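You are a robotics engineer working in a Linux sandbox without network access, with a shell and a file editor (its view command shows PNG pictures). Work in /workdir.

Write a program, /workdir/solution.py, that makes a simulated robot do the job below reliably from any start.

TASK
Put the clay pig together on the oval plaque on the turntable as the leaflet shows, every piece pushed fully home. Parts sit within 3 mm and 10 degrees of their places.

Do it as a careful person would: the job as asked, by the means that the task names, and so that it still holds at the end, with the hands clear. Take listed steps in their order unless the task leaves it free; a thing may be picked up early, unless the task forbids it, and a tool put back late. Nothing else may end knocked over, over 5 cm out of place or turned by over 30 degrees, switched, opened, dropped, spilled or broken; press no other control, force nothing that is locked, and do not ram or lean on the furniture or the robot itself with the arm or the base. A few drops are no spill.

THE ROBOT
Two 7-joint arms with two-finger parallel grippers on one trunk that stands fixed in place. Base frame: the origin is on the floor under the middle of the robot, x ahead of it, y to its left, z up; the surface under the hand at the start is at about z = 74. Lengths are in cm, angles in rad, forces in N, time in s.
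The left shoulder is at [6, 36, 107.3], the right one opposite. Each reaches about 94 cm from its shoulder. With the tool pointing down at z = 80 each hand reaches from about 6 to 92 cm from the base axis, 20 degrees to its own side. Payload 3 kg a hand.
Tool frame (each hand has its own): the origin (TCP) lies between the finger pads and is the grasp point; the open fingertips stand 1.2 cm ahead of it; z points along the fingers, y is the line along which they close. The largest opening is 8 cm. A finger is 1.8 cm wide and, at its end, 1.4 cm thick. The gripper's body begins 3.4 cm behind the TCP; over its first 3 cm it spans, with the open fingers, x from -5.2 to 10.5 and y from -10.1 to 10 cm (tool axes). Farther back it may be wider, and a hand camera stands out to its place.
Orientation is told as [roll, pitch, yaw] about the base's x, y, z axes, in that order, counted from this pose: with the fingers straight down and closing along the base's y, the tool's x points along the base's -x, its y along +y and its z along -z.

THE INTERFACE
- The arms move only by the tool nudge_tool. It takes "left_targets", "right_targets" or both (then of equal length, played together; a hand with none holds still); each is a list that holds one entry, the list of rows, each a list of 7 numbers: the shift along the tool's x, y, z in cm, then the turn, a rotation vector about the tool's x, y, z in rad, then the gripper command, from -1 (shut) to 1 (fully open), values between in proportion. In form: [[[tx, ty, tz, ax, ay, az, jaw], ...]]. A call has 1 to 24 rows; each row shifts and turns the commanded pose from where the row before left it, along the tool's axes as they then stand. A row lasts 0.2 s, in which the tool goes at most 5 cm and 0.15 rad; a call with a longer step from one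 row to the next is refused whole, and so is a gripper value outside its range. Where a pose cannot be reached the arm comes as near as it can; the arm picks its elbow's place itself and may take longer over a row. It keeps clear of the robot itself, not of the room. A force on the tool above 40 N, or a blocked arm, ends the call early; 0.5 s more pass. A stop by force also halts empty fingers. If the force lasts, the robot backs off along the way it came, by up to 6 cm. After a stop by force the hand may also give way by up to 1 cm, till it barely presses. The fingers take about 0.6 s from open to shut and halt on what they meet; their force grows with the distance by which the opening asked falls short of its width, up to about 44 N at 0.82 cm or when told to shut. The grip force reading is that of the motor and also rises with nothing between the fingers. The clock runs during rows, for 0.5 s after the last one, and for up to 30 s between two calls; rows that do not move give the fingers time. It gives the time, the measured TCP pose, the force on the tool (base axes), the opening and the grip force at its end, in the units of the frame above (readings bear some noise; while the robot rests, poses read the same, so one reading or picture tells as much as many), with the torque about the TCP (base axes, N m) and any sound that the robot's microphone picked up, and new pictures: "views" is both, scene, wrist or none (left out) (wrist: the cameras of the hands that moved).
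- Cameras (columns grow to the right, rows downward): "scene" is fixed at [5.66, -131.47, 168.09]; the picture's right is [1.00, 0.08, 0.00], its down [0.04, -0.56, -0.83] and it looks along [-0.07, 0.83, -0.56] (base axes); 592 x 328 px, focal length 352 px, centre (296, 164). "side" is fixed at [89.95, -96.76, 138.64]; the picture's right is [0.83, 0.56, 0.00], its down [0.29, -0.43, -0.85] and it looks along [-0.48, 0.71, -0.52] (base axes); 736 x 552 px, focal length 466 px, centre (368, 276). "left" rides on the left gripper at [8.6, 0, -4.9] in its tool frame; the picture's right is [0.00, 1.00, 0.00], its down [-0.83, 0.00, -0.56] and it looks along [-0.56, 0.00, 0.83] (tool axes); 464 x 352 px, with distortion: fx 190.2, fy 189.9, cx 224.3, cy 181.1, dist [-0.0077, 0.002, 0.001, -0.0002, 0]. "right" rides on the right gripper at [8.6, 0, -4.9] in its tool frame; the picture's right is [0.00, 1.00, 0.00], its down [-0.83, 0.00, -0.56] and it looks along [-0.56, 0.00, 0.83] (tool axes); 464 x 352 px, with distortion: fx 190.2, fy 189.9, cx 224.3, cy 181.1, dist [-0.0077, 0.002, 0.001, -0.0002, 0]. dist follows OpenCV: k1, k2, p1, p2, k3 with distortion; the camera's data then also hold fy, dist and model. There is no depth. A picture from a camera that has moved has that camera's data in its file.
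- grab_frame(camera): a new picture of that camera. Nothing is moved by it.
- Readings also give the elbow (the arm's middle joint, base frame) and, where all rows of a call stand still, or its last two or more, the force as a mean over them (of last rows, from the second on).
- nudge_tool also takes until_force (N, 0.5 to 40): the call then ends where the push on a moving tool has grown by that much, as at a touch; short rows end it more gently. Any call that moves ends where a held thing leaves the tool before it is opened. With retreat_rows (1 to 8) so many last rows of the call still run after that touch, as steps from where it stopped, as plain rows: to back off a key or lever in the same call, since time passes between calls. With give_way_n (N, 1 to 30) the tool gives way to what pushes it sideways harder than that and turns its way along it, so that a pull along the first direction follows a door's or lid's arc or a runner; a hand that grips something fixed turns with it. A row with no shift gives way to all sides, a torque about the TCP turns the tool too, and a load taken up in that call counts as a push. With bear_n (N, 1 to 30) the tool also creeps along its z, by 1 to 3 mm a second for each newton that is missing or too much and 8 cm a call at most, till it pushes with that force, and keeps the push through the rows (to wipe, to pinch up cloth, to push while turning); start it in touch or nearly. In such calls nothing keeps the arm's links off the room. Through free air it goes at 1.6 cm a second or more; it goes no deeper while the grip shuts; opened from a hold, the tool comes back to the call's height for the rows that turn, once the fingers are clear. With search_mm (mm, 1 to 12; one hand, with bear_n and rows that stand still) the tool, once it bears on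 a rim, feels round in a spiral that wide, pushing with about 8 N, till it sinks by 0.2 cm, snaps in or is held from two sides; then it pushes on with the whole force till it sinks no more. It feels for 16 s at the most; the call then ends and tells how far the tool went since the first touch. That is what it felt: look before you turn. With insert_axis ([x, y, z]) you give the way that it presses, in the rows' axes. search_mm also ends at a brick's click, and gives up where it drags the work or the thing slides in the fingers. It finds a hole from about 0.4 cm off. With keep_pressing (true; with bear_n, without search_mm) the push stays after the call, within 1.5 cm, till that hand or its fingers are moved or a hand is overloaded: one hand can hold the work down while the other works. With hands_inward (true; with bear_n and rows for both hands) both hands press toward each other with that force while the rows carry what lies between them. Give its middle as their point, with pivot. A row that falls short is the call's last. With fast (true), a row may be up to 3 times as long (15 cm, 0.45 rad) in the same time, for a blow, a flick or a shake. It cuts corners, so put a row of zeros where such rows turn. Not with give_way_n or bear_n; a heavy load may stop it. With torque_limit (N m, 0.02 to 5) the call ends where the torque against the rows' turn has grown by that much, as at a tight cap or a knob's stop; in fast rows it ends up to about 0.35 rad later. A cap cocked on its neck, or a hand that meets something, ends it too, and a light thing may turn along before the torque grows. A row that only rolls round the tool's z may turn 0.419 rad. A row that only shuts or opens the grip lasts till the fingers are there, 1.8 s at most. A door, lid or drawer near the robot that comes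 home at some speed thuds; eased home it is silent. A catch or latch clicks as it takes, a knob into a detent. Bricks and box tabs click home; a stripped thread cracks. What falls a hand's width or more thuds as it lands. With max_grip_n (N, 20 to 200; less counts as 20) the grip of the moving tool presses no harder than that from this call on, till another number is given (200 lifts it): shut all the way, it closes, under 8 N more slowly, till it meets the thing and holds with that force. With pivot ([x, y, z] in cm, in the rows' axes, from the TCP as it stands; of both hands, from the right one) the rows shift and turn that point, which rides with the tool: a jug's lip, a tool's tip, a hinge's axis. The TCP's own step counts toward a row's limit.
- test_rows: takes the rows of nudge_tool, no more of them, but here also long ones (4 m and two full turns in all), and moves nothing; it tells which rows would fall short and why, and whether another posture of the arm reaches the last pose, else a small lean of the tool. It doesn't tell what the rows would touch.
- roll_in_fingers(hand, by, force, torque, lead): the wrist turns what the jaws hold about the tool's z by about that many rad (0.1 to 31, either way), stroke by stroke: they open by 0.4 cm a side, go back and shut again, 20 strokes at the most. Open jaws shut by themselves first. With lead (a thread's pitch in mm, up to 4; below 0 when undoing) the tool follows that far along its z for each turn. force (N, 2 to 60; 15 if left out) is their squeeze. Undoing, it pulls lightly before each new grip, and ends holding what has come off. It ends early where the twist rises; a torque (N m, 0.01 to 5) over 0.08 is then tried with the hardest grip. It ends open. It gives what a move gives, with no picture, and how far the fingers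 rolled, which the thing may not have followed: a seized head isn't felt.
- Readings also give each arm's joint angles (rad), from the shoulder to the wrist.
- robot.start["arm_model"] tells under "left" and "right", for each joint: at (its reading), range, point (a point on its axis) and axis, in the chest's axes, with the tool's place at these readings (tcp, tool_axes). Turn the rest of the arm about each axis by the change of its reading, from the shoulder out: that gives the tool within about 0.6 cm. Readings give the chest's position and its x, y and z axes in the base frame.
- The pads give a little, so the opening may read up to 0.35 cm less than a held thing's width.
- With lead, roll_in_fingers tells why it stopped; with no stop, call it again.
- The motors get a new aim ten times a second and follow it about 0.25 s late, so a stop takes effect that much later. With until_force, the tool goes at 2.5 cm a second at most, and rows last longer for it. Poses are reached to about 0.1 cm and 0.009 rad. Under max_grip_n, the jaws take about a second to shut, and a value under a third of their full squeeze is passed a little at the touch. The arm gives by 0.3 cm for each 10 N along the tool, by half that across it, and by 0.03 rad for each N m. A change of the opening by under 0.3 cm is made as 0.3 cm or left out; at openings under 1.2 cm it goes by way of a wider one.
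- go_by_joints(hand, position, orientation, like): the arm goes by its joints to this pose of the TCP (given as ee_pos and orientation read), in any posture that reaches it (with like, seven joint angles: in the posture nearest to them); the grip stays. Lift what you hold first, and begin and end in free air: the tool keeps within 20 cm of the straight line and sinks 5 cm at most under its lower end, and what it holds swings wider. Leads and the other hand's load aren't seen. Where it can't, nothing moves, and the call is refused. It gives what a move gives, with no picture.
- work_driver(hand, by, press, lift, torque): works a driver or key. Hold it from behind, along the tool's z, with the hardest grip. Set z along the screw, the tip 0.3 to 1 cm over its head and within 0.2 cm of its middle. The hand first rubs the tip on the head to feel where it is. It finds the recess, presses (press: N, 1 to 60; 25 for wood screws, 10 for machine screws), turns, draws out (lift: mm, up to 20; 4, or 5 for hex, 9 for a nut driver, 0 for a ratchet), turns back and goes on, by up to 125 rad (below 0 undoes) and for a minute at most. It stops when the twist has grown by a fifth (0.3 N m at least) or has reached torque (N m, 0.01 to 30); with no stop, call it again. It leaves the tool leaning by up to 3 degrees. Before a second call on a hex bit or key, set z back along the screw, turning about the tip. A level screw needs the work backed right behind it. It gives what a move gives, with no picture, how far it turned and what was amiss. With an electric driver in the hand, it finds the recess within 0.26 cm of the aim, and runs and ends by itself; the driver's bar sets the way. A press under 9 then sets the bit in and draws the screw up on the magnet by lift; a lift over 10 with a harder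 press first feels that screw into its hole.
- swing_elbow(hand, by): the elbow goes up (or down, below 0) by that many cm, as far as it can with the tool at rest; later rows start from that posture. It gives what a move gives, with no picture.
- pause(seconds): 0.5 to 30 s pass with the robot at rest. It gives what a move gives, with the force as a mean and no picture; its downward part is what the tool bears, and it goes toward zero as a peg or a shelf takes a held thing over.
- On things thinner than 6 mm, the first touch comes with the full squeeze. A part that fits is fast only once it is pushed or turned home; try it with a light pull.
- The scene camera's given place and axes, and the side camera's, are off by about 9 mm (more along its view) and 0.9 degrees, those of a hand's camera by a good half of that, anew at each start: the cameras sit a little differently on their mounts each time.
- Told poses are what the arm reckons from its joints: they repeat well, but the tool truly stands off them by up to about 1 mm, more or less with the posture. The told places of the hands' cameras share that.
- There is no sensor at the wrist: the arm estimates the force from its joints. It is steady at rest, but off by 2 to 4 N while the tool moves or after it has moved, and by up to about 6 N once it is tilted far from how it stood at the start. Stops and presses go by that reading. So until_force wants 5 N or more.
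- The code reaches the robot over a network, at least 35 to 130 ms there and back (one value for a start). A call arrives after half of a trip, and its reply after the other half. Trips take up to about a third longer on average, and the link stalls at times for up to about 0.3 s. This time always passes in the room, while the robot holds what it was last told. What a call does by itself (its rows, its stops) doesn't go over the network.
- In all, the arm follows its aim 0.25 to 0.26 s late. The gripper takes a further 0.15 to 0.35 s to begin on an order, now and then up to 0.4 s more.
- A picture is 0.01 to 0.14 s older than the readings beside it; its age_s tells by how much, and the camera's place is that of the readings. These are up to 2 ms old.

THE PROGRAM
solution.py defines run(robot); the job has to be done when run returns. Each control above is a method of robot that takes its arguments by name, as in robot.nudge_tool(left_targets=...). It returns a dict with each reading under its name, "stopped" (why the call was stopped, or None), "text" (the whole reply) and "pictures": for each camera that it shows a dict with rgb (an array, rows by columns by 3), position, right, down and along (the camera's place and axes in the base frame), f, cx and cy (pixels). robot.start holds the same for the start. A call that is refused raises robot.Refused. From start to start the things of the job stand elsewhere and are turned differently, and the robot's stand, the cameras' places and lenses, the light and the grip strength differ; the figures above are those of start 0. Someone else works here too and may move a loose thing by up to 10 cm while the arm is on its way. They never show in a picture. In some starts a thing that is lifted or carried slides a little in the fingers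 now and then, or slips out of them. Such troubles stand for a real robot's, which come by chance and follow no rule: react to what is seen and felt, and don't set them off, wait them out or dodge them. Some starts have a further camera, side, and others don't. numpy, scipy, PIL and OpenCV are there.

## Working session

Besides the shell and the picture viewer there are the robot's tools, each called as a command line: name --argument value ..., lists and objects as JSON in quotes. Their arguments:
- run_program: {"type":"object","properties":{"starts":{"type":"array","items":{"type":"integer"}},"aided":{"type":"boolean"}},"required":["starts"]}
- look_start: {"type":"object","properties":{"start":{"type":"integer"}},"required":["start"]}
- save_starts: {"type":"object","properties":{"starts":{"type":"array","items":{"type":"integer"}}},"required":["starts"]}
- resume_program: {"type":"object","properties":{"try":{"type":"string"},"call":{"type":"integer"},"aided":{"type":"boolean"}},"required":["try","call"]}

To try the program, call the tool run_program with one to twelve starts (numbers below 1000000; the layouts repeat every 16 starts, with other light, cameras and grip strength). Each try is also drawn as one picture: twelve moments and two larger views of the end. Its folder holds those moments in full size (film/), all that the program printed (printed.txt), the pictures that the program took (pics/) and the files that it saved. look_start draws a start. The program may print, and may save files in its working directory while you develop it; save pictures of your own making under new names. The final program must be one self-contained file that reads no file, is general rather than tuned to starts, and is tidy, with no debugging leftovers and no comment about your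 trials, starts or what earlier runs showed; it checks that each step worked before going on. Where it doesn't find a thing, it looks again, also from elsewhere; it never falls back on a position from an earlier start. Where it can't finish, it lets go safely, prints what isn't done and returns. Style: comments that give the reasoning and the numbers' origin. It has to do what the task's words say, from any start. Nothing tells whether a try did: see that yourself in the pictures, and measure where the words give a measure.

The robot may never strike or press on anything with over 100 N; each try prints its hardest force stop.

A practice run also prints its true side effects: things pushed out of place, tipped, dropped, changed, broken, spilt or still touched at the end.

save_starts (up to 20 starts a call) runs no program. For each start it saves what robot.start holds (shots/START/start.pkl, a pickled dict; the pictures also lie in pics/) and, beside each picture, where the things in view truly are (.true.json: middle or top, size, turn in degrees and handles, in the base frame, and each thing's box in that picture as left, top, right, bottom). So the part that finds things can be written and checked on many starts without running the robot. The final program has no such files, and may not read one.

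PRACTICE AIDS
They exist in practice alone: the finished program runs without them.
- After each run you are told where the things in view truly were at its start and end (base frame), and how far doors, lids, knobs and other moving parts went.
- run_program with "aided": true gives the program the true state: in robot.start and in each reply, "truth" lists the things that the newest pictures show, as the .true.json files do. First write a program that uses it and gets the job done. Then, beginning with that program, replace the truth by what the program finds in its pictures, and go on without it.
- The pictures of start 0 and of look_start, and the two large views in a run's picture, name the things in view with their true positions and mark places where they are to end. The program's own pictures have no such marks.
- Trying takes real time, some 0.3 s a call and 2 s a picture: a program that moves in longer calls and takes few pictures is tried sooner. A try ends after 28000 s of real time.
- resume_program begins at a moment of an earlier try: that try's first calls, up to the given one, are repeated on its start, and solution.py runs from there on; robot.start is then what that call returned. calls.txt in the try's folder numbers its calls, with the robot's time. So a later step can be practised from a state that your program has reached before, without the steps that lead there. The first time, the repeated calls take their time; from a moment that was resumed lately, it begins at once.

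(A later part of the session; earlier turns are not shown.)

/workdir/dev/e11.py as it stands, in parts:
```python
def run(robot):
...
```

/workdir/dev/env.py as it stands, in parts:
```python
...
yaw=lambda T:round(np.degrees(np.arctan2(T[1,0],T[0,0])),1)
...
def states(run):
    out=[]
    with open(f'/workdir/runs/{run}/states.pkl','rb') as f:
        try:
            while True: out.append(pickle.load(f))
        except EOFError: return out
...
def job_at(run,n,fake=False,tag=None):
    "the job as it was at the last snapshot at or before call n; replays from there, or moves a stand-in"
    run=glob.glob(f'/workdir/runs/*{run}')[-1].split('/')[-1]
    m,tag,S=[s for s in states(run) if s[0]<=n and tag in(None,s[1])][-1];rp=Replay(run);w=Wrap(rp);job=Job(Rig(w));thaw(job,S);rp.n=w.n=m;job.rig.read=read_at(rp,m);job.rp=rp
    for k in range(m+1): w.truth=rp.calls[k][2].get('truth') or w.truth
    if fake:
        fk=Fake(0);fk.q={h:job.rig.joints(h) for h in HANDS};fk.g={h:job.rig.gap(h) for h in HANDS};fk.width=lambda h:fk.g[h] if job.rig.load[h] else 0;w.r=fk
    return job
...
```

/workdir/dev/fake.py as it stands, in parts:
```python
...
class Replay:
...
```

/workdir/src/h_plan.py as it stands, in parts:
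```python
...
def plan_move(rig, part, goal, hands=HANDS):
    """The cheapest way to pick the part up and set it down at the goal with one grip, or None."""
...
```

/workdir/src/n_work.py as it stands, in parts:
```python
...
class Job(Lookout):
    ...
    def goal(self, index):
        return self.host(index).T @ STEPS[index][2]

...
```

```bash
cd /workdir && export OPENBLAS_NUM_THREADS=1 && cat > /tmp/t3.py <<'E'
exec(open('/workdir/dev/env.py').read())
import cProfile,pstats
job=job_at('024_start63',622,True,'advance');rig=job.rig;room=job.room;part=room.loose[0];goal=job.goal(12)
cProfile.run('plan_move(rig,part,goal)','/tmp/p');pstats.Stats('/tmp/p').sort_stats('cumtime').print_stats(12)
E
python3 /tmp/t3.py | tail -20 | cut -c1-150; python3 dev/judge.py '024*' | cut -c1-330; cat dev/judge.py
```

```text
         190123 function calls in 8.234 seconds

   Ordered by: cumulative time
   List reduced from 173 to 12 due to restriction <12>

   ncalls  tottime  percall  cumtime  percall filename:lineno(function)
        1    0.000    0.000    8.233    8.233 {built-in method builtins.exec}
        1    0.000    0.000    8.233    8.233 <string>:1(<module>)
        1    0.016    0.016    8.233    8.233 /workdir/src/h_plan.py:148(plan_move)
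        3    0.008    0.003    7.813    2.604 /workdir/src/h_plan.py:84(clearances)
       26    0.012    0.000    7.198    0.277 /workdir/src/f_room.py:164(clearance)
      338    0.049    0.000    5.367    0.016 /workdir/src/f_room.py:91(clearance_to)
     1354    0.139    0.000    4.587    0.003 /workdir/src/f_room.py:74(outside_gripper)
    12978    4.201    0.000    4.201    0.000 /workdir/src/f_room.py:68(outside_box)
      264    0.283    0.001    2.325    0.009 /workdir/src/f_room.py:149(distance)
     2986    1.734    0.001    1.754    0.001 /workdir/src/a_maths.py:65(place)
     6744    1.123    0.000    1.123    0.000 {method 'reduce' of 'numpy.ufunc' objects}
        1    0.003    0.003    0.741    0.741 /workdir/src/h_plan.py:127(pick_costs)


024_start48 body 1.3/0.3 t0 y1.0 | appl 1.5/0.8 t0 | trot 1.2/0.3 t0 y2.0 | trot 0.8/0.3 t0 y1.0 | arm 2.3/0.8 t8 | arm 2.0/0.4 t8 | coll 1.3/0.2 t0 | tail 1.1/0.1 t5 | head 1.3/0.1 t0 y0.0 | snou 2.4/1.4 t9 y1.0 | ear 391.6/131.8 t41 y-69.0 | ear 434.6/-401.9 t41 y-69.0 | hat 370.3/-175.3 t0
024_start54 body 1.3/0.3 t0 y1.0 | appl 0.9/0.8 t0 | trot 0.4/0.3 t0 y0.0 | trot 0.7/0.3 t0 y0.0 | arm 2.4/1.0 t8 | arm 1.9/0.2 t8 | coll 0.8/0.2 t0 | tail 1.0/0.0 t6 | head 0.3/0.1 t0 y0.0 | snou 2.3/1.4 t10 y-1.0 | ear 1.5/0.0 t7 y-10.0 | ear 2.8/0.1 t8 y1.0 | hat 0.3/-0.3 t0
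024_start58 body 0.4/0.3 t0 y0.0 | appl 0.9/0.8 t0 | trot 0.7/0.3 t0 y-1.0 | trot 0.8/0.3 t0 y-2.0 | arm 2.8/1.5 t8 | arm 2.2/0.9 t6 | coll 1.3/0.2 t0 | tail 1.1/0.0 t6 | head 1.0/0.1 t0 y0.0 | snou 2.3/1.4 t9 y0.0 | ear 2.8/0.1 t8 y0.0 | ear 2.3/-0.7 t7 y3.0 | hat 0.3/-0.3 t0
024_start59 body 0.9/0.3 t0 y3.0 | appl 0.8/0.8 t0 | trot 0.4/0.3 t0 y-1.0 | trot 0.6/0.3 t0 y1.0 | arm 1.9/0.4 t8 | arm 1.9/0.3 t8 | coll 1.0/0.2 t0 | tail 1.0/-0.5 t6 | head 0.2/0.1 t0 y-1.0 | snou 1.8/0.8 t9 y1.0 | ear 2.4/-0.4 t8 y1.0 | ear 2.4/-0.4 t8 y3.0 | hat 0.3/-0.3 t0
024_start60 body 1.0/0.3 t0 y0.0 | appl 1.5/0.8 t0 | trot 0.8/0.3 t0 y-1.0 | trot 1.2/0.3 t0 y1.0 | arm 1.9/0.4 t8 | arm 1.8/0.2 t8 | coll 0.3/0.2 t0 | tail 1.1/0.1 t6 | head 0.2/0.1 t0 y-2.0 | snou 1.5/0.4 t9 y0.0 | ear 2.8/0.1 t8 y0.0 | ear 2.8/0.1 t8 y0.0 | hat 0.3/-0.3 t0
024_start61 body 1.2/0.3 t0 y0.0 | appl 0.9/0.8 t0 | trot 0.4/0.3 t0 y-2.0 | trot 0.6/0.3 t0 y-1.0 | arm 1.5/0.8 t6 | arm 2.3/0.8 t6 | coll 0.4/0.2 t0 | tail 1.1/0.1 t5 | head 0.6/0.1 t0 y0.0 | snou 2.3/1.4 t10 y0.0 | ear 2.8/0.1 t8 y0.0 | ear 2.9/0.2 t8 y0.0 | hat 0.3/-0.3 t0
024_start62 body 0.5/0.3 t0 y-2.0 | appl 1.2/0.8 t0 | trot 0.4/0.3 t0 y1.0 | trot 1.1/0.3 t0 y0.0 | arm 2.0/0.6 t8 | arm 2.3/1.0 t8 | coll 1.3/0.2 t0 | tail 1.1/0.1 t6 | head 1.2/0.1 t0 y-2.0 | snou 2.4/1.5 t9 y0.0 | ear 2.9/0.1 t8 y0.0 | ear 3.2/0.3 t8 y0.0 | hat 1.0/-0.3 t0
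024_start63 body 0.5/0.3 t0 y0.0 | appl 1.1/0.8 t0 | trot 0.7/0.3 t0 y1.0 | trot 0.4/0.3 t0 y-1.0 | arm 1.7/0.2 t6 | arm 2.3/0.6 t8 | coll 0.7/0.2 t0 | tail 1.4/0.6 t6 | head 0.7/0.1 t0 y-5.0 | snou 2.0/1.1 t9 y0.0 | ear 1.9/0.5 t7 y-9.0 | ear 2.8/0.0 t8 y1.0 | hat 380.8/-195.3 t106
# final true offsets (mm), tilt and roll of every seated part, from the last truth of an aided run
exec(open('/workdir/dev/env.py').read())
def judge(truth):
    T=[t for t in truth if t['name'] in NAMES];get=lambda k:[t for t in T if NAMES[t['name']]==k];out=[]
    for kind,host,S in STEPS:
        if not get(kind) or not get(host): out.append(kind+' ?');continue
        G=true_thing(get(host)[0]).T@S;t=min(get(kind),key=lambda t:np.linalg.norm(t['centre']-G[:3,3]));zc=t['size'][2]/2-1.2*(KINDS[kind].stroke==DOWEL)
        d=(place(inverse(G),t['centre'])-zc*EZ)*10;dt=t['tilt']-np.degrees(np.arccos(np.clip(G[2,2],-1,1)));n=KINDS[kind].turns
        dy=(t['yaw']-yaw(G)+180/n)%(360/n)-180/n if n else 0
        out.append(f"{kind[:4]} {np.linalg.norm(d):.1f}/{d[2]:.1f} t{dt:.0f}"+(f" y{dy:.1f}" if n else ''))
    return ' | '.join(out)
if __name__=='__main__':
  for pat in sys.argv[1:]:
    for d in sorted(glob.glob(f'/workdir/runs/{pat}')):
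        last={}
        for name,k,r in Replay(d.split('/')[-1]).calls:
            tr=r.get('truth') or []
            for nm in {t['name'] for t in tr}:
                ts=[t for t in tr if t['name']==nm]
                if len(ts)>=len(last.get(nm,[])): last[nm]=ts
        print(d[-11:],judge(sum(last.values(),[])))
```

```bash
cd /workdir && export OPENBLAS_NUM_THREADS=1 && ./lg 024_start63 530 590 -m | cut -c1-1200; ./lg 024_start54 | grep -a '^ear' | cut -c1-300; cat > /tmp/t4.py <<'E'
exec(open('/workdir/dev/env.py').read())
run,a,b=sys.argv[1],int(sys.argv[2]),int(sys.argv[3]);names=sys.argv[4].split(',');last=None
for n,(name,k,r) in enumerate(Replay(run).calls):
    if a<=n<=b and r.get('truth'):
        s=' | '.join(f"{t['name'][-6:]} {t['centre']} t{t['tilt']} y{t['yaw']}" for t in r['truth'] if any(x in t['name'] for x in names) and t['centre'][2]>80)
        if s!=last: print(n,k.get('camera'),s)
        last=s
E
python3 /tmp/t4.py 024_start63 547 620 ear,head,plaque
```

```text
 .83 .83 insp .75 .81 mo:r10.2 mo:r9.7 .75 .53 .75
ear@547: se:c2.7 .10 .53 .11 n2[1 0 32][0 0 0]T[-1 1 30] 0d .04 .26 n2[0 0 16][0 0 0]T[0 1 16] 0d .02 .24 n2[-1 1 10][-6 0 -5]T[2 -2 10] 0d .07 .21 n2[-2 5 11][-13 0 -11]T[2 -4 10] 0d .08 .20 n2[-2 1 15][-6 0 -5]T[2 0 13] 0d .19 .37 n2[0 0 16][1 0 0]T[0 1 14] 0d .06 .21 n2[-1 3 9][-5 0 -5]T[1 -2 7] 0d .04 .27 n2[-1 3 5][-4 0 -4]T[1 -1 4] 0d .03 .28 n2[0 2 1][-4 0 -4]T[2 -2 0] 0d .00 .28 n2[0 2 1][-6 0 -5]T[1 -1 0] 0d v25/0 ok [2 0 0] 7d
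ear@587: mo:r10.5
ear@483: PROV Nr-1 Nr1 @489 insp insp mo:- mo:r10.1 @505 se:c2.9 x112***** v22/0 ok [2 0 1] 7d
ear@532: mo:- make mo:r10.2 sh:r7.4 lay @547 insp mo:r10.3 @559 se:c3.3 x50****** v60/0 ok [-3 0 0] 8d
547 right ay ear [70.3, -36.6, 80.9] t90 y45.0 | g head [61.8, 5.1, 91.2] t0 y-90.0 | plaque [60.5, 5.1, 85.9] t0 y-90.0
548 None ay ear [64.1, -23.3, 88.7] t133 y-145.0 | g head [61.8, 5.1, 91.2] t0 y-90.0 | plaque [60.5, 5.1, 85.9] t0 y-90.0
549 None ay ear [57.9, 0.4, 103.2] t49 y89.0 | g head [61.8, 5.1, 91.2] t0 y-90.0 | plaque [60.5, 5.1, 85.9] t0 y-90.0
550 None ay ear [61.9, 0.4, 95.2] t49 y90.0 | g head [61.8, 5.1, 91.2] t0 y-90.0 | plaque [60.5, 5.1, 85.9] t0 y-90.0
551 None ay ear [61.9, 0.3, 95.2] t49 y90.0 | g head [61.8, 5.1, 91.2] t0 y-90.0 | plaque [60.5, 5.1, 85.9] t0 y-90.0
552 left ay ear [62.0, 0.3, 95.2] t49 y90.0 | g head [61.8, 5.1, 91.2] t0 y-90.0 | plaque [60.5, 5.1, 85.9] t0 y-90.0
553 right ay ear [61.9, 0.3, 95.2] t49 y90.0 | g head [61.8, 5.1, 91.2] t0 y-90.0 | plaque [60.5, 5.1, 85.9] t0 y-90.0
554 left ay ear [61.9, 0.4, 95.2] t49 y90.0 | g head [61.8, 5.1, 91.2] t0 y-90.0 | plaque [60.5, 5.1, 85.9] t0 y-90.0
555 None ay ear [61.9, 1.4, 94.1] t49 y89.0 | g head [61.8, 5.1, 91.2] t0 y-90.0 | plaque [60.5, 5.1, 85.9] t0 y-90.0
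556 right ay ear [61.9, 1.4, 94.2] t49 y89.0 | g head [61.8, 5.1, 91.2] t0 y-90.0 | plaque [60.5, 5.1, 85.9] t0 y-90.0
558 None ay ear [62.0, 2.1, 93.7] t49 y89.0 | g head [61.6, 5.5, 91.2] t1 y-79.0 | plaque [60.4, 5.2, 85.9] t0 y-75.0
561 None ay ear [62.1, 2.2, 93.7] t49 y90.0 | g head [61.6, 5.6, 91.2] t1 y-76.0 | plaque [60.4, 5.2, 85.9] t0 y-71.0
562 right ay ear [62.1, 2.2, 93.7] t49 y90.0 | g head [61.6, 5.6, 91.2] t1 y-75.0 | plaque [60.4, 5.2, 85.9] t0 y-71.0
564 None ay ear [62.1, 1.7, 93.9] t49 y89.0 | g head [61.7, 5.3, 91.2] t0 y-84.0 | plaque [60.5, 5.2, 85.9] t0 y-80.0
567 None ay ear [62.2, 1.8, 94.2] t49 y96.0 | g head [61.7, 5.3, 91.2] t0 y-84.0 | plaque [60.5, 5.2, 85.9] t0 y-80.0
568 right ay ear [62.2, 1.7, 94.1] t49 y96.0 | g head [61.7, 5.3, 91.2] t0 y-84.0 | plaque [60.5, 5.2, 85.9] t0 y-80.0
569 left ay ear [62.2, 1.8, 94.1] t49 y96.0 | g head [61.7, 5.3, 91.2] t0 y-84.0 | plaque [60.5, 5.2, 85.9] t0 y-80.0
570 None ay ear [62.2, 2.4, 93.6] t49 y96.0 | g head [61.6, 5.5, 91.2] t0 y-77.0 | plaque [60.4, 5.2, 85.9] t0 y-74.0
571 right ay ear [62.2, 2.4, 93.6] t49 y96.0 | g head [61.7, 5.5, 91.2] t0 y-77.0 | plaque [60.4, 5.2, 85.9] t0 y-74.0
573 None ay ear [62.1, 2.7, 93.4] t49 y96.0 | g head [61.6, 5.5, 91.2] t0 y-77.0 | plaque [60.4, 5.2, 85.9] t0 y-74.0
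576 None ay ear [62.0, 3.0, 93.1] t49 y96.0 | g head [61.6, 5.6, 91.2] t0 y-78.0 | plaque [60.4, 5.2, 85.9] t0 y-74.0
579 None ay ear [62.1, 3.1, 93.1] t49 y97.0 | g head [61.6, 5.6, 91.2] t0 y-76.0 | plaque [60.4, 5.2, 85.9] t0 y-71.0
582 None ay ear [62.1, 3.1, 93.1] t50 y97.0 | g head [61.6, 5.7, 91.2] t0 y-76.0 | plaque [60.4, 5.2, 85.9] t0 y-71.0
583 None ay ear [62.2, 3.1, 93.1] t56 y94.0 | g head [61.6, 5.7, 91.2] t0 y-76.0 | plaque [60.4, 5.2, 85.9] t0 y-71.0
593 None ay ear [62.2, 3.1, 93.1] t56 y94.0 | g head [61.6, 5.7, 91.2] t0 y-76.0
595 None ay ear [72.8, -14.6, 80.5] t90 y-5.0 | ay ear [62.2, 3.1, 93.1] t56 y94.0 | g head [61.6, 5.7, 91.2] t0 y-76.0 | plaque [60.4, 5.2, 85.9] t0 y-71.0
597 None ay ear [64.7, -11.3, 95.0] t42 y63.0 | ay ear [62.2, 3.1, 93.1] t56 y94.0 | g head [61.6, 5.7, 91.2] t0 y-76.0 | plaque [60.4, 5.2, 85.9] t0 y-71.0
598 None ay ear [52.3, -1.5, 109.4] t49 y109.0 | ay ear [62.2, 3.1, 93.1] t56 y94.0 | g head [61.6, 5.7, 91.2] t0 y-76.0 | plaque [60.4, 5.2, 85.9] t0 y-71.0
599 None ay ear [60.3, 10.5, 95.4] t49 y109.0 | ay ear [62.2, 3.1, 93.1] t56 y94.0 | g head [61.6, 5.7, 91.2] t0 y-76.0 | plaque [60.4, 5.2, 85.9] t0 y-71.0
600 None ay ear [60.4, 10.4, 95.4] t49 y109.0 | ay ear [62.2, 3.1, 93.1] t56 y94.0 | g head [61.6, 5.7, 91.2] t0 y-76.0 | plaque [60.4, 5.2, 85.9] t0 y-71.0
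604 None ay ear [60.6, 9.3, 94.2] t49 y108.0 | ay ear [62.2, 3.1, 93.1] t56 y94.0 | g head [61.6, 5.7, 91.2] t0 y-76.0 | plaque [60.4, 5.2, 85.9] t0 y-71.0
607 None ay ear [60.7, 8.8, 93.8] t49 y108.0 | ay ear [62.2, 3.1, 93.1] t56 y95.0 | g head [61.6, 5.7, 91.2] t0 y-76.0 | plaque [60.4, 5.2, 85.9] t0 y-71.0
608 right ay ear [60.7, 8.8, 93.7] t49 y108.0 | ay ear [62.2, 3.1, 93.1] t56 y95.0 | g head [61.6, 5.7, 91.2] t0 y-76.0 | plaque [60.4, 5.2, 85.9] t0 y-71.0
610 None ay ear [60.8, 8.4, 93.4] t49 y108.0 | ay ear [62.2, 3.1, 93.1] t56 y95.0 | g head [61.6, 5.7, 91.2] t0 y-76.0 | plaque [60.4, 5.2, 85.9] t0 y-71.0
613 None ay ear [60.9, 8.2, 93.2] t49 y108.0 | ay ear [62.2, 3.1, 93.1] t56 y95.0 | g head [61.6, 5.7, 91.2] t0 y-76.0 | plaque [60.4, 5.2, 85.9] t0 y-71.0
616 None ay ear [61.0, 8.1, 93.1] t49 y108.0 | ay ear [62.2, 3.0, 93.0] t56 y94.0 | g head [61.6, 5.6, 91.2] t0 y-76.0 | plaque [60.4, 5.2, 85.9] t0 y-71.0
617 None ay ear [60.9, 8.2, 93.0] t57 y105.0 | ay ear [62.2, 3.0, 93.1] t56 y95.0 | g head [61.6, 5.6, 91.2] t0 y-76.0 | plaque [60.4, 5.2, 85.9] t0 y-71.0
```

```bash
cd /workdir && export OPENBLAS_NUM_THREADS=1 && tail -5 runs/024_start63/printed.txt | cut -c1-600; grep -l -i 'side effect' runs/*/*.txt | head -3; cat > dev/spins.py <<'E'
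# plaque yaw changes by step, from aided tapes
exec(open('/workdir/dev/env.py').read())
import re
for pat in sys.argv[1:]:
  for d in sorted(glob.glob(f'/workdir/runs/{pat}')):
    try: calls=Replay(d.split('/')[-1]).calls
    except Exception: continue
    steps=[(int(m[2]),m[1]) for m in re.finditer(r'== step \S+ (\w+) call (\d+)',open(d+'/log.txt').read())]
    y0=last=None;out=[];cur=None
    for n,(name,k,r) in enumerate(calls):
        p=[t for t in r.get('truth') or [] if 'plaque' in t['name']]
        if not p: continue
        y=p[0]['yaw'];y0=y if y0 is None else y0;st=([s for m,s in steps if m<n] or ['-'])[-1]
        if last is not None and abs((y-last+180)%360-180)>=3: out.append(f'{st}@{n}:{(y-last+180)%360-180:+.0f}')
        last=y
    if y0 is not None: print(d[-11:],f'total {(last-y0+180)%360-180:+.0f}',' '.join(out))
E
python3 dev/spins.py '01[89]*' '02*'
```

```text
/018_start0 total -6 arm@411:-10 arm@414:-7 arm@417:+14 arm@423:-3
/018_start1 total +3 arm@357:-3 arm@360:-3 head@492:+3
/018_start2 total +4 ear@689:+3
/018_start3 total +6 ear@609:+4
/018_start4 total -10 arm@382:-11 arm@397:-6 snout@732:+3
/018_start7 total -2 ear@712:-6
/019_start1 total +3 -@7:+3
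/020_start1 total +0 
/021_start5 total +0 
/021_start8 total +0 
/021_start9 total +0 
/023_start3 total +0 arm@594:-7 arm@600:+3 collar@665:+5
/023_start5 total +1 arm@630:-5
/023_start8 total -15 arm@729:-6 arm@732:-5
/023_start9 total +3 
024_start48 total -4 arm@331:-5 arm@334:+3
024_start54 total +1 arm@240:+4 ear@528:+6
024_start58 total -1 ear@511:+3 ear@590:-3
024_start59 total +25 arm@291:-4 tail@411:+10 tail@418:+16
024_start60 total +4 arm@245:+5 arm@277:-3 ear@590:+3
024_start61 total +3 ear@561:+3
024_start62 total +8 arm@234:+7 head@415:+3 ear@521:+5 ear@614:-6
024_start63 total +19 ear@558:+15 ear@561:+4 ear@564:-9 ear@570:+6 ear@579:+3
```

```bash
cd /workdir && export OPENBLAS_NUM_THREADS=1 && ./lg 024_start59 385 440 -m | cut -c1-1200; python3 /tmp/t4.py 024_start59 395 425 tail,body,plaque; ./lg 024_start59 398 420 -v | grep -a '^#\|plan_seat' | cut -c1-170;  python3 /tmp/t4.py 024_start54 505 533 ear,head,plaque;./lg 024_start54 505 533 -m
```

```text
 .16 .20 lay .15 .44
tail@393: insp .62 .61 .61 .16 .57 .61 mo:r10.5 .57 .44 .67
tail@409: se:c0.7 .28 .29 n2[0 0 31][1 0 0]T[-14 -9 13] -1d <Step 8: the pig is not where it was>
tail@420: find .42 .56
tail@431: se:c0.8 .71 n2[1 0 32][0 0 0]T[1 0 33] -2d .63 .59 n2[0 0 16][0 0 0]T[2 0 17] -1d
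395 right g body [54.9, 0.0, 85.0] t0 y-90.0
408 None y tail [75.7, -35.5, 80.3] t90 y-58.0 | g body [54.9, 0.0, 85.0] t0 y-90.0
410 None y tail [70.4, -12.5, 83.2] t82 y30.0 | g body [54.9, 0.0, 85.0] t0 y-90.0 | plaque [53.8, 0.0, 85.9] t0 y-92.0
411 None y tail [58.3, 2.3, 85.9] t64 y124.0 | g body [54.9, 0.0, 85.0] t0 y-77.0 | plaque [53.8, -0.1, 85.9] t0 y-82.0
412 None y tail [58.3, 2.2, 85.9] t63 y125.0 | g body [54.9, 0.0, 85.0] t0 y-77.0 | plaque [53.8, -0.1, 85.9] t0 y-82.0
418 None y tail [57.2, 1.9, 85.3] t62 y125.0 | g body [53.9, -0.5, 85.0] t0 y-61.0 | plaque [52.9, -1.0, 85.9] t0 y-66.0
419 right y tail [57.1, 1.8, 85.3] t62 y125.0 | g body [53.9, -0.5, 85.0] t0 y-61.0 | plaque [52.8, -1.0, 85.9] t0 y-66.0
420 left y tail [57.1, 1.8, 85.3] t62 y125.0 | g body [53.9, -0.6, 85.0] t0 y-61.0 | plaque [52.8, -1.0, 85.9] t0 y-66.0
421 None y tail [57.1, 1.8, 85.2] t62 y125.0 | g body [53.9, -0.6, 85.0] t0 y-59.0 | plaque [52.8, -1.1, 85.9] t0 y-64.0
422 None y tail [57.1, 1.8, 85.2] t62 y125.0 | g body [53.8, -0.6, 85.0] t0 y-59.0 | plaque [52.8, -1.1, 85.9] t0 y-64.0
#398 637.6 r go_by -> [68.75, -37.79, 81.52] F[-0.1, 1.3, 0.7] M[-0.09, 0.1, -0.12] g4.2/0.1
#400 644.2 r nudge 1r [0 0 0] j3.0 -> [68.76, -37.79, 81.52] F[-0.05, 1.22, 0.77] M[-0.08, 0.1, -0.11] g2.91/0.1
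#401 646.4 r go_by -> [71.09, -35.77, 81.48] F[-0.8, 0.9, -0.4] M[-0.19, -0.14, -0.09] g2.91/0.0
#402 648.5 r go_by -> [72.91, -35.07, 81.61] F[0.0, 1.9, -0.7] M[-0.3, -0.06, -0.17] g2.91/0.1
#403 650.6 r go_by -> [74.16, -35.25, 81.5] F[-0.9, 1.3, -1.1] M[-0.18, -0.05, -0.16] g2.91/0.0
#404 652.7 r go_by -> [74.51, -36.34, 81.13] F[-1.1, 0.9, -0.9] M[-0.05, 0.0, -0.31] g2.91/0.0
#406 655.6 r nudge 6r [-2.75 0 4.76] j3.0 {'until_force': 8} -> [74.51, -36.36, 75.64] F[-0.7, 1.5, 0.6] M[-0.31, 0.06, -0.25] g2.91/0.1
#407 656.8 r nudge 1r [0 0 0] j0.0 -> [74.51, -36.37, 75.63] F[-0.65, 1.44, 0.47] M[-0.31, 0.05, -0.25] g1.29/29.3
#408 658.2 r nudge 4r [2.75 -0 -4.76] j0.0 -> [74.47, -36.31, 81.16] F[0.0, 2.8, -0.8] M[-0.24, -0.07, -0.37] g1.29/29.1
plan_seat 0.1s el63/az124/cam-145 c0.7
#410 660.8 r go_by -> [70.69, -13.79, 84.22] F[-1.8, 1.9, -0.2] M[-0.05, -0.24, -0.22] g1.29/28.9
#411 662.9 r go_by -> [59.38, 2.13, 87.16] F[-2.5, 1.4, -0.9] M[-0.1, -0.28, -0.14] g1.29/28.9
#412 669.9 l go_by -> [44.2, 24.68, 107.61] F[0.5, -1.3, -2.2] M[0.13, 0.06, 0.21] g5.04/0.1
#413 672.2 l go_by -> [52.08, 25.85, 105.09] F[0.6, -2.2, -1.0] M[0.25, 0.1, 0.38] g5.04/0.1
#414 674.1 l go_by -> [60.05, 13.86, 90.98] F[-0.1, -1.8, -0.3] M[0.3, 0.08, 0.55] g5.04/0.0
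#418 676.5 r nudge 3r [1.33 -0.01 0.76] j0.0 {'until_force': 8} -> [58.18, 1.73, 86.6] F[1.3, 4.5, 0.1] M[0.09, -0.19, -0.07] g1.29/28.8
505 right ay ear [65.0, -48.6, 80.9] t90 y15.0 | g head [66.3, -5.1, 91.2] t0 y-92.0 | plaque [65.1, -5.0, 85.9] t0 y-92.0
506 None ay ear [62.0, -41.3, 83.6] t99 y109.0 | g head [66.3, -5.1, 91.2] t0 y-92.0 | plaque [65.1, -5.0, 85.9] t0 y-92.0
507 None ay ear [62.8, -35.3, 88.8] t134 y-160.0 | g head [66.3, -5.1, 91.2] t0 y-92.0 | plaque [65.1, -5.0, 85.9] t0 y-92.0
508 None ay ear [64.8, -25.0, 95.8] t115 y-92.0 | g head [66.3, -5.1, 91.2] t0 y-92.0 | plaque [65.1, -5.0, 85.9] t0 y-92.0
509 None ay ear [62.2, -9.9, 103.3] t49 y90.0 | g head [66.3, -5.1, 91.2] t0 y-92.0 | plaque [65.1, -5.0, 85.9] t0 y-92.0
510 None ay ear [66.2, -10.0, 95.3] t49 y90.0 | g head [66.3, -5.1, 91.2] t0 y-92.0 | plaque [65.1, -5.0, 85.9] t0 y-92.0
511 None ay ear [66.2, -10.1, 95.4] t49 y90.0 | g head [66.3, -5.1, 91.2] t0 y-92.0 | plaque [65.1, -5.0, 85.9] t0 y-92.0
512 left ay ear [66.2, -10.1, 95.3] t49 y90.0 | g head [66.3, -5.1, 91.2] t0 y-92.0 | plaque [65.1, -5.0, 85.9] t0 y-92.0
513 right ay ear [66.2, -10.1, 95.4] t49 y90.0 | g head [66.3, -5.1, 91.2] t0 y-92.0 | plaque [65.1, -5.0, 85.9] t0 y-92.0
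514 left ay ear [66.2, -10.1, 95.3] t49 y90.0 | g head [66.3, -5.1, 91.2] t0 y-92.0 | plaque [65.1, -5.0, 85.9] t0 y-92.0
515 None ay ear [66.2, -8.7, 94.3] t49 y89.0 | g head [66.3, -5.1, 91.2] t0 y-92.0 | plaque [65.1, -5.0, 85.9] t0 y-92.0
516 right ay ear [66.2, -8.8, 94.3] t49 y89.0 | g head [66.3, -5.1, 91.2] t0 y-92.0 | plaque [65.1, -5.0, 85.9] t0 y-92.0
518 None ay ear [66.2, -8.2, 93.8] t48 y89.0 | g head [66.3, -5.0, 91.2] t1 y-91.0 | plaque [65.1, -5.0, 85.9] t0 y-91.0
519 right ay ear [66.2, -8.2, 93.8] t49 y89.0 | g head [66.3, -5.0, 91.2] t0 y-91.0 | plaque [65.1, -5.0, 85.9] t0 y-91.0
521 None ay ear [66.2, -7.9, 93.4] t49 y89.0 | g head [66.3, -5.0, 91.2] t0 y-91.0 | plaque [65.1, -5.0, 85.9] t0 y-91.0
522 right ay ear [66.2, -7.8, 93.4] t49 y89.0 | g head [66.3, -5.0, 91.2] t0 y-91.0 | plaque [65.1, -5.0, 85.9] t0 y-91.0
524 None ay ear [66.2, -7.5, 93.2] t49 y89.0 | g head [66.3, -5.0, 91.2] t0 y-91.0 | plaque [65.1, -5.0, 85.9] t0 y-91.0
528 None ay ear [66.5, -7.6, 93.1] t56 y84.0 | g head [66.3, -4.9, 91.2] t0 y-86.0 | plaque [65.1, -5.0, 85.9] t0 y-85.0
 .70 .71 n2[0 -1 33][0 0 1]T[0 1 33] 0d .55 .55 n2[0 0 16][0 0 0]T[0 0 16] 0d .58 .61 n2[0 0 8][0 0 0]T[0 0 9] 0d .48 .52 n2[-1 0 4][0 0 0]T[0 0 4] 0d .55 .50 n2[0 0 0][0 0 0]T[0 -1 0] 0d v22/0 ok [2 0 1] 7d
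ear@532: mo:- make mo:r10.2 sh:r7.4
```

```bash
cd /workdir && export OPENBLAS_NUM_THREADS=1 && ./lg 024_start59 290 440 | cut -c1-600; python3 - <<'E'
exec(open('/workdir/dev/env.py').read())
last=None
for n,tag,S in states('024_start59'):
    s=f"{S['f'][3][1][:2,3].round(1)} {yaw(S['f'][3][1]):.0f} tt {S['f'][0][1][:2,3].round(1)}"+(f" body {yaw(S['built'][0][1]):.0f}" if S['built'] else '')
    if 280<n<440 and s!=last: print(n,tag,s)
    last=s
E
```

```text
 x137**** v15/0 ok [-1 -1 1] 6d
collar@310: insp mo:l5.7 @324 se:c0.4 x103**** v690/7 ok [0 0 0] 0d
tail@346: insp mo:- make sh:- sh:- sh:r9.4 sh:r9.4 sh:r9.4 sh:r9.4 sh:r9.4 sl:0] push find @365 mo:- make sh:- sh:r11.2 sh:r9.6 layF @379 mo:- make mo:- mo:- mo:- mo:- mo:- mo:- mo:- mo:- mo:- mo:- mo:- mo:- sh:r11.2 lay @393 insp mo:r10.5 @409 se:c0.7 x123* <Step 8: the pig is not where it was> @420 find @431 se:c0.8 x98**
287 load [55.2  0.1] -87 tt [55.1  0. ] body -88
293 load [55.2  0.1] -92 tt [55.1  0. ] body -91
296 load [55.2  0.1] -90 tt [55.1  0. ] body -88
302 load [55.2  0. ] -90 tt [55.1  0. ] body -88
331 load [55.2  0.2] -92 tt [55.1  0. ] body -90
337 load [55.2  0.1] -92 tt [55.1  0. ] body -90
365 advance [51.7 -0.2] -71 tt [54.5  0. ] body -69
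417 load [51.8 -0.2] -72 tt [54.5  0. ] body -70
420 advance [51.8 -0.7] -72 tt [54.5  0. ] body -70
431 advance [52.8 -1.1] -63 tt [54.6  0. ] body -61
439 load [52.8 -1.2] -63 tt [54.6  0. ] body -61
```

```bash
cd /workdir && cat src/e_view.py
```

```text
# ----------------------------------------------------------------------------------------------
# Pictures, and fitting shapes to their edges
# ----------------------------------------------------------------------------------------------
FINEST = 12.0               # px to the cm; finer pixels tell no more, since the shapes are only good to 0.4 mm


def step(x):
    return 0.5 + 0.5 * np.tanh(x)


class View:
    """A hand camera's picture. Colours are told by ratios, which shade leaves alone: warmth,
    log(R / B), is 0.6 on the wood and 0.1 on the clay; redness is 0 on both and 0.27 on red parts."""

    def __init__(self, picture, hand, T, balance=(1, 1, 1)):
        self.hand, self.T = hand, T
        self.focal = np.array([picture["f"], picture.get("fy", picture["f"])])
        self.centre = np.array([picture["cx"], picture["cy"]])
        self.dist = np.array(picture.get("dist", np.zeros(5)), float)
        self.rgb = picture["rgb"] * np.array(balance, np.float32)
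        self.size = np.array(self.rgb.shape[1::-1])
        self.screens = []           # the fingers: things that hide others in this picture only

    def project(self, points, T=None):
        """Pixels of points given in the base frame, or in a frame with the pose T."""
        p = place(inverse(self.T) if T is None else inverse(self.T) @ T, points)
        return self.pixels(p)

    def pixels(self, p):
        depth = np.maximum(p[..., 2], 0.5)
        x, y = p[..., 0] / depth, p[..., 1] / depth
        k1, k2, p1, p2, k3 = self.dist
        r = np.minimum(x * x + y * y, 4)
        grow = 1 + r * (k1 + r * (k2 + r * k3))
        return np.stack([x * grow + 2 * p1 * x * y + p2 * (r + 2 * x * x),
                         y * grow + p1 * (r + 2 * y * y) + 2 * p2 * x * y], -1) * self.focal + self.centre

    def rays(self, pixels):
        flat = (pixels - self.centre) / self.focal
        for _ in range(2):
            flat = flat + (pixels - self.pixels(np.c_[flat, np.ones(len(flat))])) / self.focal
        return unit(np.c_[flat, np.ones(len(flat))] @ self.T[:3, :3].T)

    def holds(self, pixels, border=2):
        return np.all((pixels > border) & (pixels < self.size - 1 - border), -1)

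    def coarse_pixels(self):
        return grid(*[np.arange(1.5, n, 4) for n in self.size[::-1]])[:, ::-1]

    def spread_least(self, values):
        """Values at the coarse pixels as a picture, in which each pixel gets the least of those round it."""
        coarse = values.reshape(-1, len(np.arange(1.5, self.size[0], 4))).astype(np.float32)
        return cv2.resize(cv2.erode(coarse, np.ones((3, 3))), tuple(self.size))

    def covered(self, things):
        """A mask of the pixels that the things and the fingers fill, with a margin."""
        hit = first_hits(self.screens + list(things), self.T[:3, 3], self.rays(self.coarse_pixels()))[0]
        return self.spread_least(np.isinf(hit)) < 0.2

    def scale(self, point):
        """Pixels to the cm at that point."""
        return self.focal[0] / np.linalg.norm(point - self.T[:3, 3], axis=-1)

    def sample(self, pixels, image=None):
        flat = pixels.reshape(-1, 2).astype(np.float32)
        image = self.rgb if image is None else image
        if not len(flat):
            return np.zeros(pixels.shape[:-1] + image.shape[2:])
        out = [cv2.remap(image, flat[None, i:i + 30000], None, cv2.INTER_LINEAR,
                         borderMode=cv2.BORDER_REPLICATE)[0] for i in range(0, len(flat), 30000)]
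        return np.concatenate(out).reshape(pixels.shape[:-1] + image.shape[2:])


def tones(rgb):
    """Lightness, warmth and redness. The 6 keeps the grain of dark pixels out of the ratios."""
    r, g, b = np.moveaxis(np.log(rgb + 6), -1, 0)
    return (r + g + b) / 3, r - b, (r - g) - 0.62 * (g - b)


def looks_like(colour, light, warmth, redness):
    if colour in ("clay", "white", "cream", "paper"):
        return step((0.38 - warmth) / 0.07) * step((0.14 - redness) / 0.05)
    if colour == "red":
        return step((redness - 0.13) / 0.05)
    if colour == "wood":
        return step((warmth - 0.27) / 0.08) * step((0.15 - redness) / 0.05)
    return np.ones_like(light)


def first_hits(things, origin, rays, but=None):
    """For each ray the distance to the first solid that it meets, and that solid's colour."""
    distance, colour = np.full(len(rays), np.inf), np.full(len(rays), "", "U5")
    for thing in things:
        own, own_rays = place(inverse(thing.T), origin), rays @ thing.T[:3, :3]
        for solid in thing.solids:
            if but is None or thing is not but[0] or solid is not but[1]:
                t = solid.entry(own, own_rays)
                colour[t < distance] = solid.colour
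                distance = np.minimum(distance, t)
    return distance, colour


def unhidden(camera, points, things):
    rays = points - camera[:3, 3]
    return first_hits(things, camera[:3, 3], unit(rays))[0] > np.linalg.norm(rays, axis=1) - 0.2


def outline(view, thing, others, spacing=2.0):
    """The thing's edges as they should show: points in its own frame, the outward direction in the
    picture, and the colour inside. Hidden edges are left out, and those against the same colour."""
    points, normals, colours = [np.zeros((0, 3))], [np.zeros((0, 2))], []
    eye = view.T[:3, 3]
    around = [thing] + view.screens + list(others)
    for solid in thing.solids:
        seen = place(inverse(view.T) @ thing.T, solid.points)
        uv = view.pixels(seen)
        if solid.colour == "vague" or seen[:, 2].min() < 1 or np.any(uv.max(0) < 0) or np.any(uv.min(0) > view.size):
            continue
        ring = cv2.convexHull(uv.astype(np.float32), returnPoints=False).ravel()
        ring = np.r_[ring, ring[0]]
        length = np.r_[0, np.cumsum(np.linalg.norm(np.diff(uv[ring], axis=0), axis=1))]
        if length[-1] < 5:
            continue
        count = int(np.clip(length[-1] / spacing, 8, 110))
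        s = (np.arange(count) + 0.5) * length[-1] / count
        ahead, behind = (np.c_[[np.interp((s + d) % length[-1], length, c) for c in uv[ring].T]].T
                         for d in (0.7, -0.7))
        normal = unit((ahead - behind) @ [[0, -1], [1, 0]])
        own = np.c_[[np.interp(s, length, c) for c in solid.points[ring].T]].T
        world, pixels = place(thing.T, own), view.project(own, thing.T)
        keep = view.holds(pixels, 3)
        if not keep.any():
            continue
        own, normal, world, pixels = own[keep], normal[keep], world[keep], pixels[keep]
        far = np.linalg.norm(world - eye, axis=1)
        distance, colour = first_hits(around, eye, view.rays(np.r_[pixels, pixels + 1.5 * normal]), (thing, solid))
        (on, beside), behind = distance.reshape(2, -1), colour[len(own):]
        keep = (on > far - 0.04) & (beside > far - 0.6) & (behind != solid.colour)
        points.append(own[keep])
        normals.append(normal[keep])
        colours += [solid.colour] * keep.sum()
    return np.concatenate(points), np.concatenate(normals), np.array(colours, "U5")


def find_edges(view, pixels, normals, colours, reach):
    """For each expected edge point: how many pixels outward the edge really is, and a weight."""
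    offsets = np.arange(-np.ceil(reach) - 2, np.ceil(reach) + 2.1, 0.5)
    line = pixels[:, None] + offsets[:, None] * normals[:, None]
    beside = 0.7 * normals[:, None] @ [[0, -1], [1, 0]]
    rgb = (view.sample(line - beside) + view.sample(line + beside)) / 2
    tone = np.stack(tones(rgb), -1)
    inner, change = tone[:, 1:-7], tone[:, 6:-2] - tone[:, 2:-6]
    strength = np.linalg.norm(change * [0.8, 1.6, 3.0], axis=-1)
    for colour in set(colours):
        rows = colours == colour
        if colour == "dark":
            strength[rows] = np.maximum(change[rows, :, 0], 0)
        else:
            strength[rows] *= looks_like(colour, *np.moveaxis(inner[rows], -1, 0))
    best = np.argmax(strength * np.exp(-0.5 * (offsets[4:-4] / reach) ** 2), 1)
    rows = np.arange(len(pixels))
    # The edge lies where the colour is halfway between those 2 px to either side.
    window = rgb[rows[:, None], best[:, None] + np.arange(9)]
    span = window[:, :2].mean(1) - window[:, -2:].mean(1)
    share = np.einsum("nsc,nc->ns", window - window[:, -2:].mean(1)[:, None], span)
    share /= np.maximum(np.sum(span ** 2, 1), 1)[:, None]
    fine = np.clip(0.5 * share[:, 1:-1].sum(1) - 1.75, -1, 1)
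    return offsets[4:-4][best] + fine, step((strength[rows, best] - 0.16) / 0.06)


def match_edges(view, thing, others, reach):
    """The thing's outline points, their outward directions, where the edges are and their weights."""
    points, normals, colours = outline(view, thing, others)
    if not len(points):
        return points, normals, normals, np.zeros(0)
    pixels = view.project(points, thing.T)
    offsets, weights = find_edges(view, pixels, normals, colours, reach)
    return points, normals, pixels + offsets[:, None] * normals, weights


def belief(shift, swing, axes=np.eye(3)):
    """The weight of a first guess, from its spread along (cm) and about (rad) three axes."""
    both = np.kron(np.eye(2), axes)
    return both @ np.diag(1 / np.r_[np.broadcast_to(shift, 3), np.broadcast_to(swing, 3)] ** 2) @ both.T


def middle(thing):
    return place(thing.T, thing.solids[0].middle)


def fit(things, views, others, beliefs, reaches=(4, 2.5, 1.5), mount_belief=None, riders=()):
    """Moves the things till their outlines lie on the pictures' edges, looking as many pixels to
    either side as each of reaches says. Riders move with the first thing. With mount_belief the
    cameras' seats on their hands are corrected too. Returns, for each thing, how many outline
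    points found their edge, of how many."""
    mounts = HANDS * (mount_belief is not None)
    weight = linalg.block_diag(*beliefs, *[mount_belief] * len(mounts))
    moved = np.zeros(len(weight))
    members = list(enumerate(things)) + [(0, rider) for rider in riders]
    around = [thing for _, thing in members] + list(others)
    for reach in reaches:
        matches = [(i, thing, view, *match_edges(view, thing, [t for t in around if t is not thing], reach))
                   for i, thing in members for view in views]
        for _ in range(4):
            normal, pull, tally = weight.copy(), -weight @ moved, np.zeros((len(things), 2))
            pivots = [middle(thing) for thing in things]
            for i, thing, view, points, normals, edges, trust in matches:
                world = place(thing.T, points)
                p = place(inverse(view.T), world)
                miss = np.sum((edges - view.pixels(p)) * normals, 1)
                slope = normals * view.focal / p[:, 2:]
                slope = np.c_[slope, -np.sum(slope * p[:, :2], 1) / p[:, 2]]
                in_base = slope @ view.T[:3, :3].T
                rows = np.zeros((len(p), len(weight) // 6, 6))
                rows[:, i] = np.c_[in_base, np.cross(world - pivots[i], in_base)]
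                if mounts:
                    rows[:, len(things) + mounts.index(view.hand)] = -np.c_[slope, np.cross(p, slope)]
                rows = rows.reshape(len(p), len(weight))
                # Wrong edges are many pixels off and right ones a fraction of one.
                scale = view.scale(pivots[i])
                w = trust / (1 + (miss / (0.4 * reach)) ** 2) / (1 + (scale / FINEST) ** 3)
                # The shapes' 0.4 mm, and 0.3 px for blur and shade, may make a whole outline too large or too small.
                swell = rows.T @ w / (w.sum() + 1 / (0.3 ** 2 + (0.04 * scale) ** 2))
                normal += rows.T @ (w[:, None] * (rows - swell))
                pull += rows.T @ (w * miss) - swell * (w @ miss)
                tally[i] += np.sum(trust * np.exp(-0.5 * (miss / 0.8) ** 2)), len(miss)
            change = np.linalg.solve(normal, pull).reshape(-1, 6)
            moved += change.ravel()
            for i, thing in members:
                thing.T = pose(turn(change[i, 3:]), pivots[i] + change[i, :3]) @ shifted(thing.T, -pivots[i])
            for view in views if mounts else ():
                d = change[len(things) + mounts.index(view.hand)]
                view.T = view.T @ pose(turn(d[3:]), d[:3])
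    return tally


def refit(thing, views, others, weight, moves=(), good=0.7, riders=()):
    """Fits the thing from where it is thought to be, and, unless that share of its outline then lies
    on edges, also after each of the moves (shift and turn about its middle). Returns the best share,
    which a short outline cannot make large, and the number of outline points."""
    start, pivot, results = thing.T, middle(thing), []
    for move in np.r_[np.zeros((1, 6)), np.reshape(moves, (-1, 6))]:
        carry([thing, *riders], pose(turn(move[3:]), pivot + move[:3]) @ shifted(start, -pivot))
        found, count = fit([thing], views, others, [weight], (5, 2.5, 1.5), riders=riders)[0]
        results.append((found / (count + 10) - 0.04 * move.any(), count, thing.T))
        if results[0][0] > good:
            break
    share, count, best = max(results, key=lambda result: result[0])
    carry([thing, *riders], best)
    return share, count


def colour_votes(thing, views, others, table):
    """A test that needs no edges. Of the pixels well inside the thing in which something of another
    colour would show without it (a hole, a peg, the table), how many show it and how many do not."""
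    solid, votes = thing.solids[0], np.zeros(2)
    core = Thing("", [Solid(solid.middle + (solid.points - solid.middle) * 0.75, solid.colour)], thing.T)
    for view in views:
        rim, eye = view.project(core.solids[0].points, thing.T), view.T[:3, 3]
        stride = max(1.0, view.scale(middle(thing)) / FINEST)
        pixels = grid(*[np.arange(max(a, 3), min(b, size - 4), stride) for a, b, size in zip(rim.min(0), rim.max(0), view.size)])
        if not len(pixels):
            continue
        rays = view.rays(pixels)
        far, behind = first_hits(view.screens + list(others), eye, rays)
        inside = (first_hits([core], eye, rays)[0] < far) & (first_hits([thing], eye, rays)[1] == solid.colour)
        behind[(behind == "") & table(eye, rays)] = "wood"
        pale = np.isin(behind, ("clay", "cream", "white"))
        telling = inside & (np.isin(behind, ("wood", "dark", "red")) if solid.colour == "clay" else pale)
        if telling.any():
            light, *tint = tones(view.sample(pixels))
            like = looks_like(solid.colour, light, *tint)
            like *= np.where(behind == "dark", step((light - np.median(light[inside]) + 0.4) / 0.1), 1)
            votes += like[telling].sum(), (1 - like[telling]).sum()
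    return votes
```

```bash
cd /workdir && export OPENBLAS_NUM_THREADS=1 && ./lg 024_start59 346 366 -v | grep -av plan_shift | cut -c1-190; sed -i 's/and t\[.centre.\]\[2\]>80/and t["centre"][2]>(float(sys.argv[5]) if len(sys.argv)>5 else 80)/' /tmp/t4.py; cp /tmp/t4.py dev/tru.py; python3 dev/tru.py 024_start59 346 366 plaque,turntable,body,board 70; grep -l 'push_turntable' runs/0[12]*/log.txt
```

```text
#346 495.7 r go_by -> [38.03, -33.02, 108.0] F[-2.2, 1.6, -2.5] M[-0.26, -0.14, -0.15] g2.32/0.1
votes collar [690 7] v2
CHECK TRUE [-0.4 -0 0.2] 0d
== step 7 tail call 346 t 496
-- inspect ['tail']
#347 498.4 l go_by -> [38.02, 32.97, 108.02] F[-0.1, 0.8, -0.3] M[-0.19, 0.15, 0.09] g5.62/0.1
#348 501.2 r go_by -> [65.97, -23.02, 83.57] F[-1.2, 1.4, -0.7] M[-0.21, -0.03, -0.04] g2.32/0.0
#350 502.4 r go_by -> [66.81, -16.72, 82.37] F[-1.1, 0.2, 1.0] M[-0.13, -0.18, -0.11] g2.32/0.1
refit tail 0.67 86 v2 0.1s
refit tail 0.67 86 v2 0.1s
confirm tail [63.59 -23.31 75.57] [0.04 -1 -0] [err tail [0.6 -0.6 -0.3] 1d]
plan_move 1.6s None
-- make_room [7]
plan_slide 9.1s [-4 0 0]
-- push_turntable [array([-4., 0., 0])]
#352 517.5 r go_by -> [38.04, -33.04, 108.0] F[0.2, 1.5, 1.1] M[-0.22, 0.03, -0.06] g2.32/0.1
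#353 518.5 l nudge 1r [0 0 0] j5.0 -> [38.05, 33.01, 108.0] F[-0.73, 0.73, -0.48] M[-0.28, 0.06, 0.07] g5.04/0.1
#354 520.6 l go_by -> [61.63, 19.9, 105.28] F[-0.8, 0.0, 0.2] M[0.07, -0.11, 0.05] g5.04/0.1
#355 522.7 l go_by -> [73.6, -0.02, 84.48] F[-0.3, 0.1, 0.9] M[0.05, 0.04, 0.19] g5.04/0.1
#356 524.9 l nudge 5r [0.9 -0 3.9] j5.0 {'until_force': 8} -> [73.59, 0.02, 80.47] F[-1.0, -0.8, -0.7] M[0.22, -0.06, 0.1] g5.04/0.1
#357 527.9 l nudge 12r [4.48 -0 -1.03] j5.0 -> [69.3, 0.11, 80.7] F[8.3, -0.3, 1.0] M[0.32, 0.3, 0.09] g5.04/0.6
#358 529.1 l nudge 3r [-1.48 0 -3.76] j5.0 -> [69.62, 0.03, 84.48] F[-0.8, -0.8, -0.9] M[0.07, -0.06, 0.11] g5.04/0.0
-- find_pig ['left']
#359 530.6 l go_by -> [69.6, 0.03, 108.0] F[0.1, 0.0, -1.2] M[-0.07, 0.03, 0.15] g5.04/0.1
#360 531.6 l go_by -> [53.0, -10.45, 100.79] F[-0.5, 1.0, -0.8] M[0.03, -0.04, 0.11] g5.04/0.0
#362 534.3 l go_by -> [54.6, 11.4, 100.61] F[-0.1, -0.2, -1.5] M[0.13, 0.16, 0.2] g5.04/0.2
#364 537.8 l go_by -> [44.33, -10.42, 98.98] F[0.0, -2.3, 0.1] M[0.27, 0.2, 0.28] g5.04/0.1
refit plaque 0.10 1143 v3 22.2s
refit plaque 0.16 1139 v3 5.2s
== step 7 tail call 365 t 538
plan_move 1.3s None
-- make_room [7]
#366 570.3 l go_by -> [38.0, 33.05, 108.05] F[0.3, 0.7, -1.4] M[0.05, -0.06, 0.12] g5.04/0.0

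runs/018_start0/log.txt
runs/018_start4/log.txt
runs/018_start7/log.txt
runs/024_start48/log.txt
runs/024_start58/log.txt
runs/024_start59/log.txt
runs/024_start62/log.txtTraceback (most recent call last):
  File "/workdir/dev/tru.py", line 5, in <module>
    s=' | '.join(f"{t['name'][-6:]} {t['centre']} t{t['tilt']} y{t['yaw']}" for t in r['truth'] if any(x in t['name'] for x in names) and t["centre"][2]>(float(sys.argv[5]) if len(sys.argv)>5 else 80))
  File "/workdir/dev/tru.py", line 5, in <genexpr>
    s=' | '.join(f"{t['name'][-6:]} {t['centre']} t{t['tilt']} y{t['yaw']}" for t in r['truth'] if any(x in t['name'] for x in names) and t["centre"][2]>(float(sys.argv[5]) if len(sys.argv)>5 else 80))
                                                    ~^^^^^^^^
KeyError: 'tilt'
```

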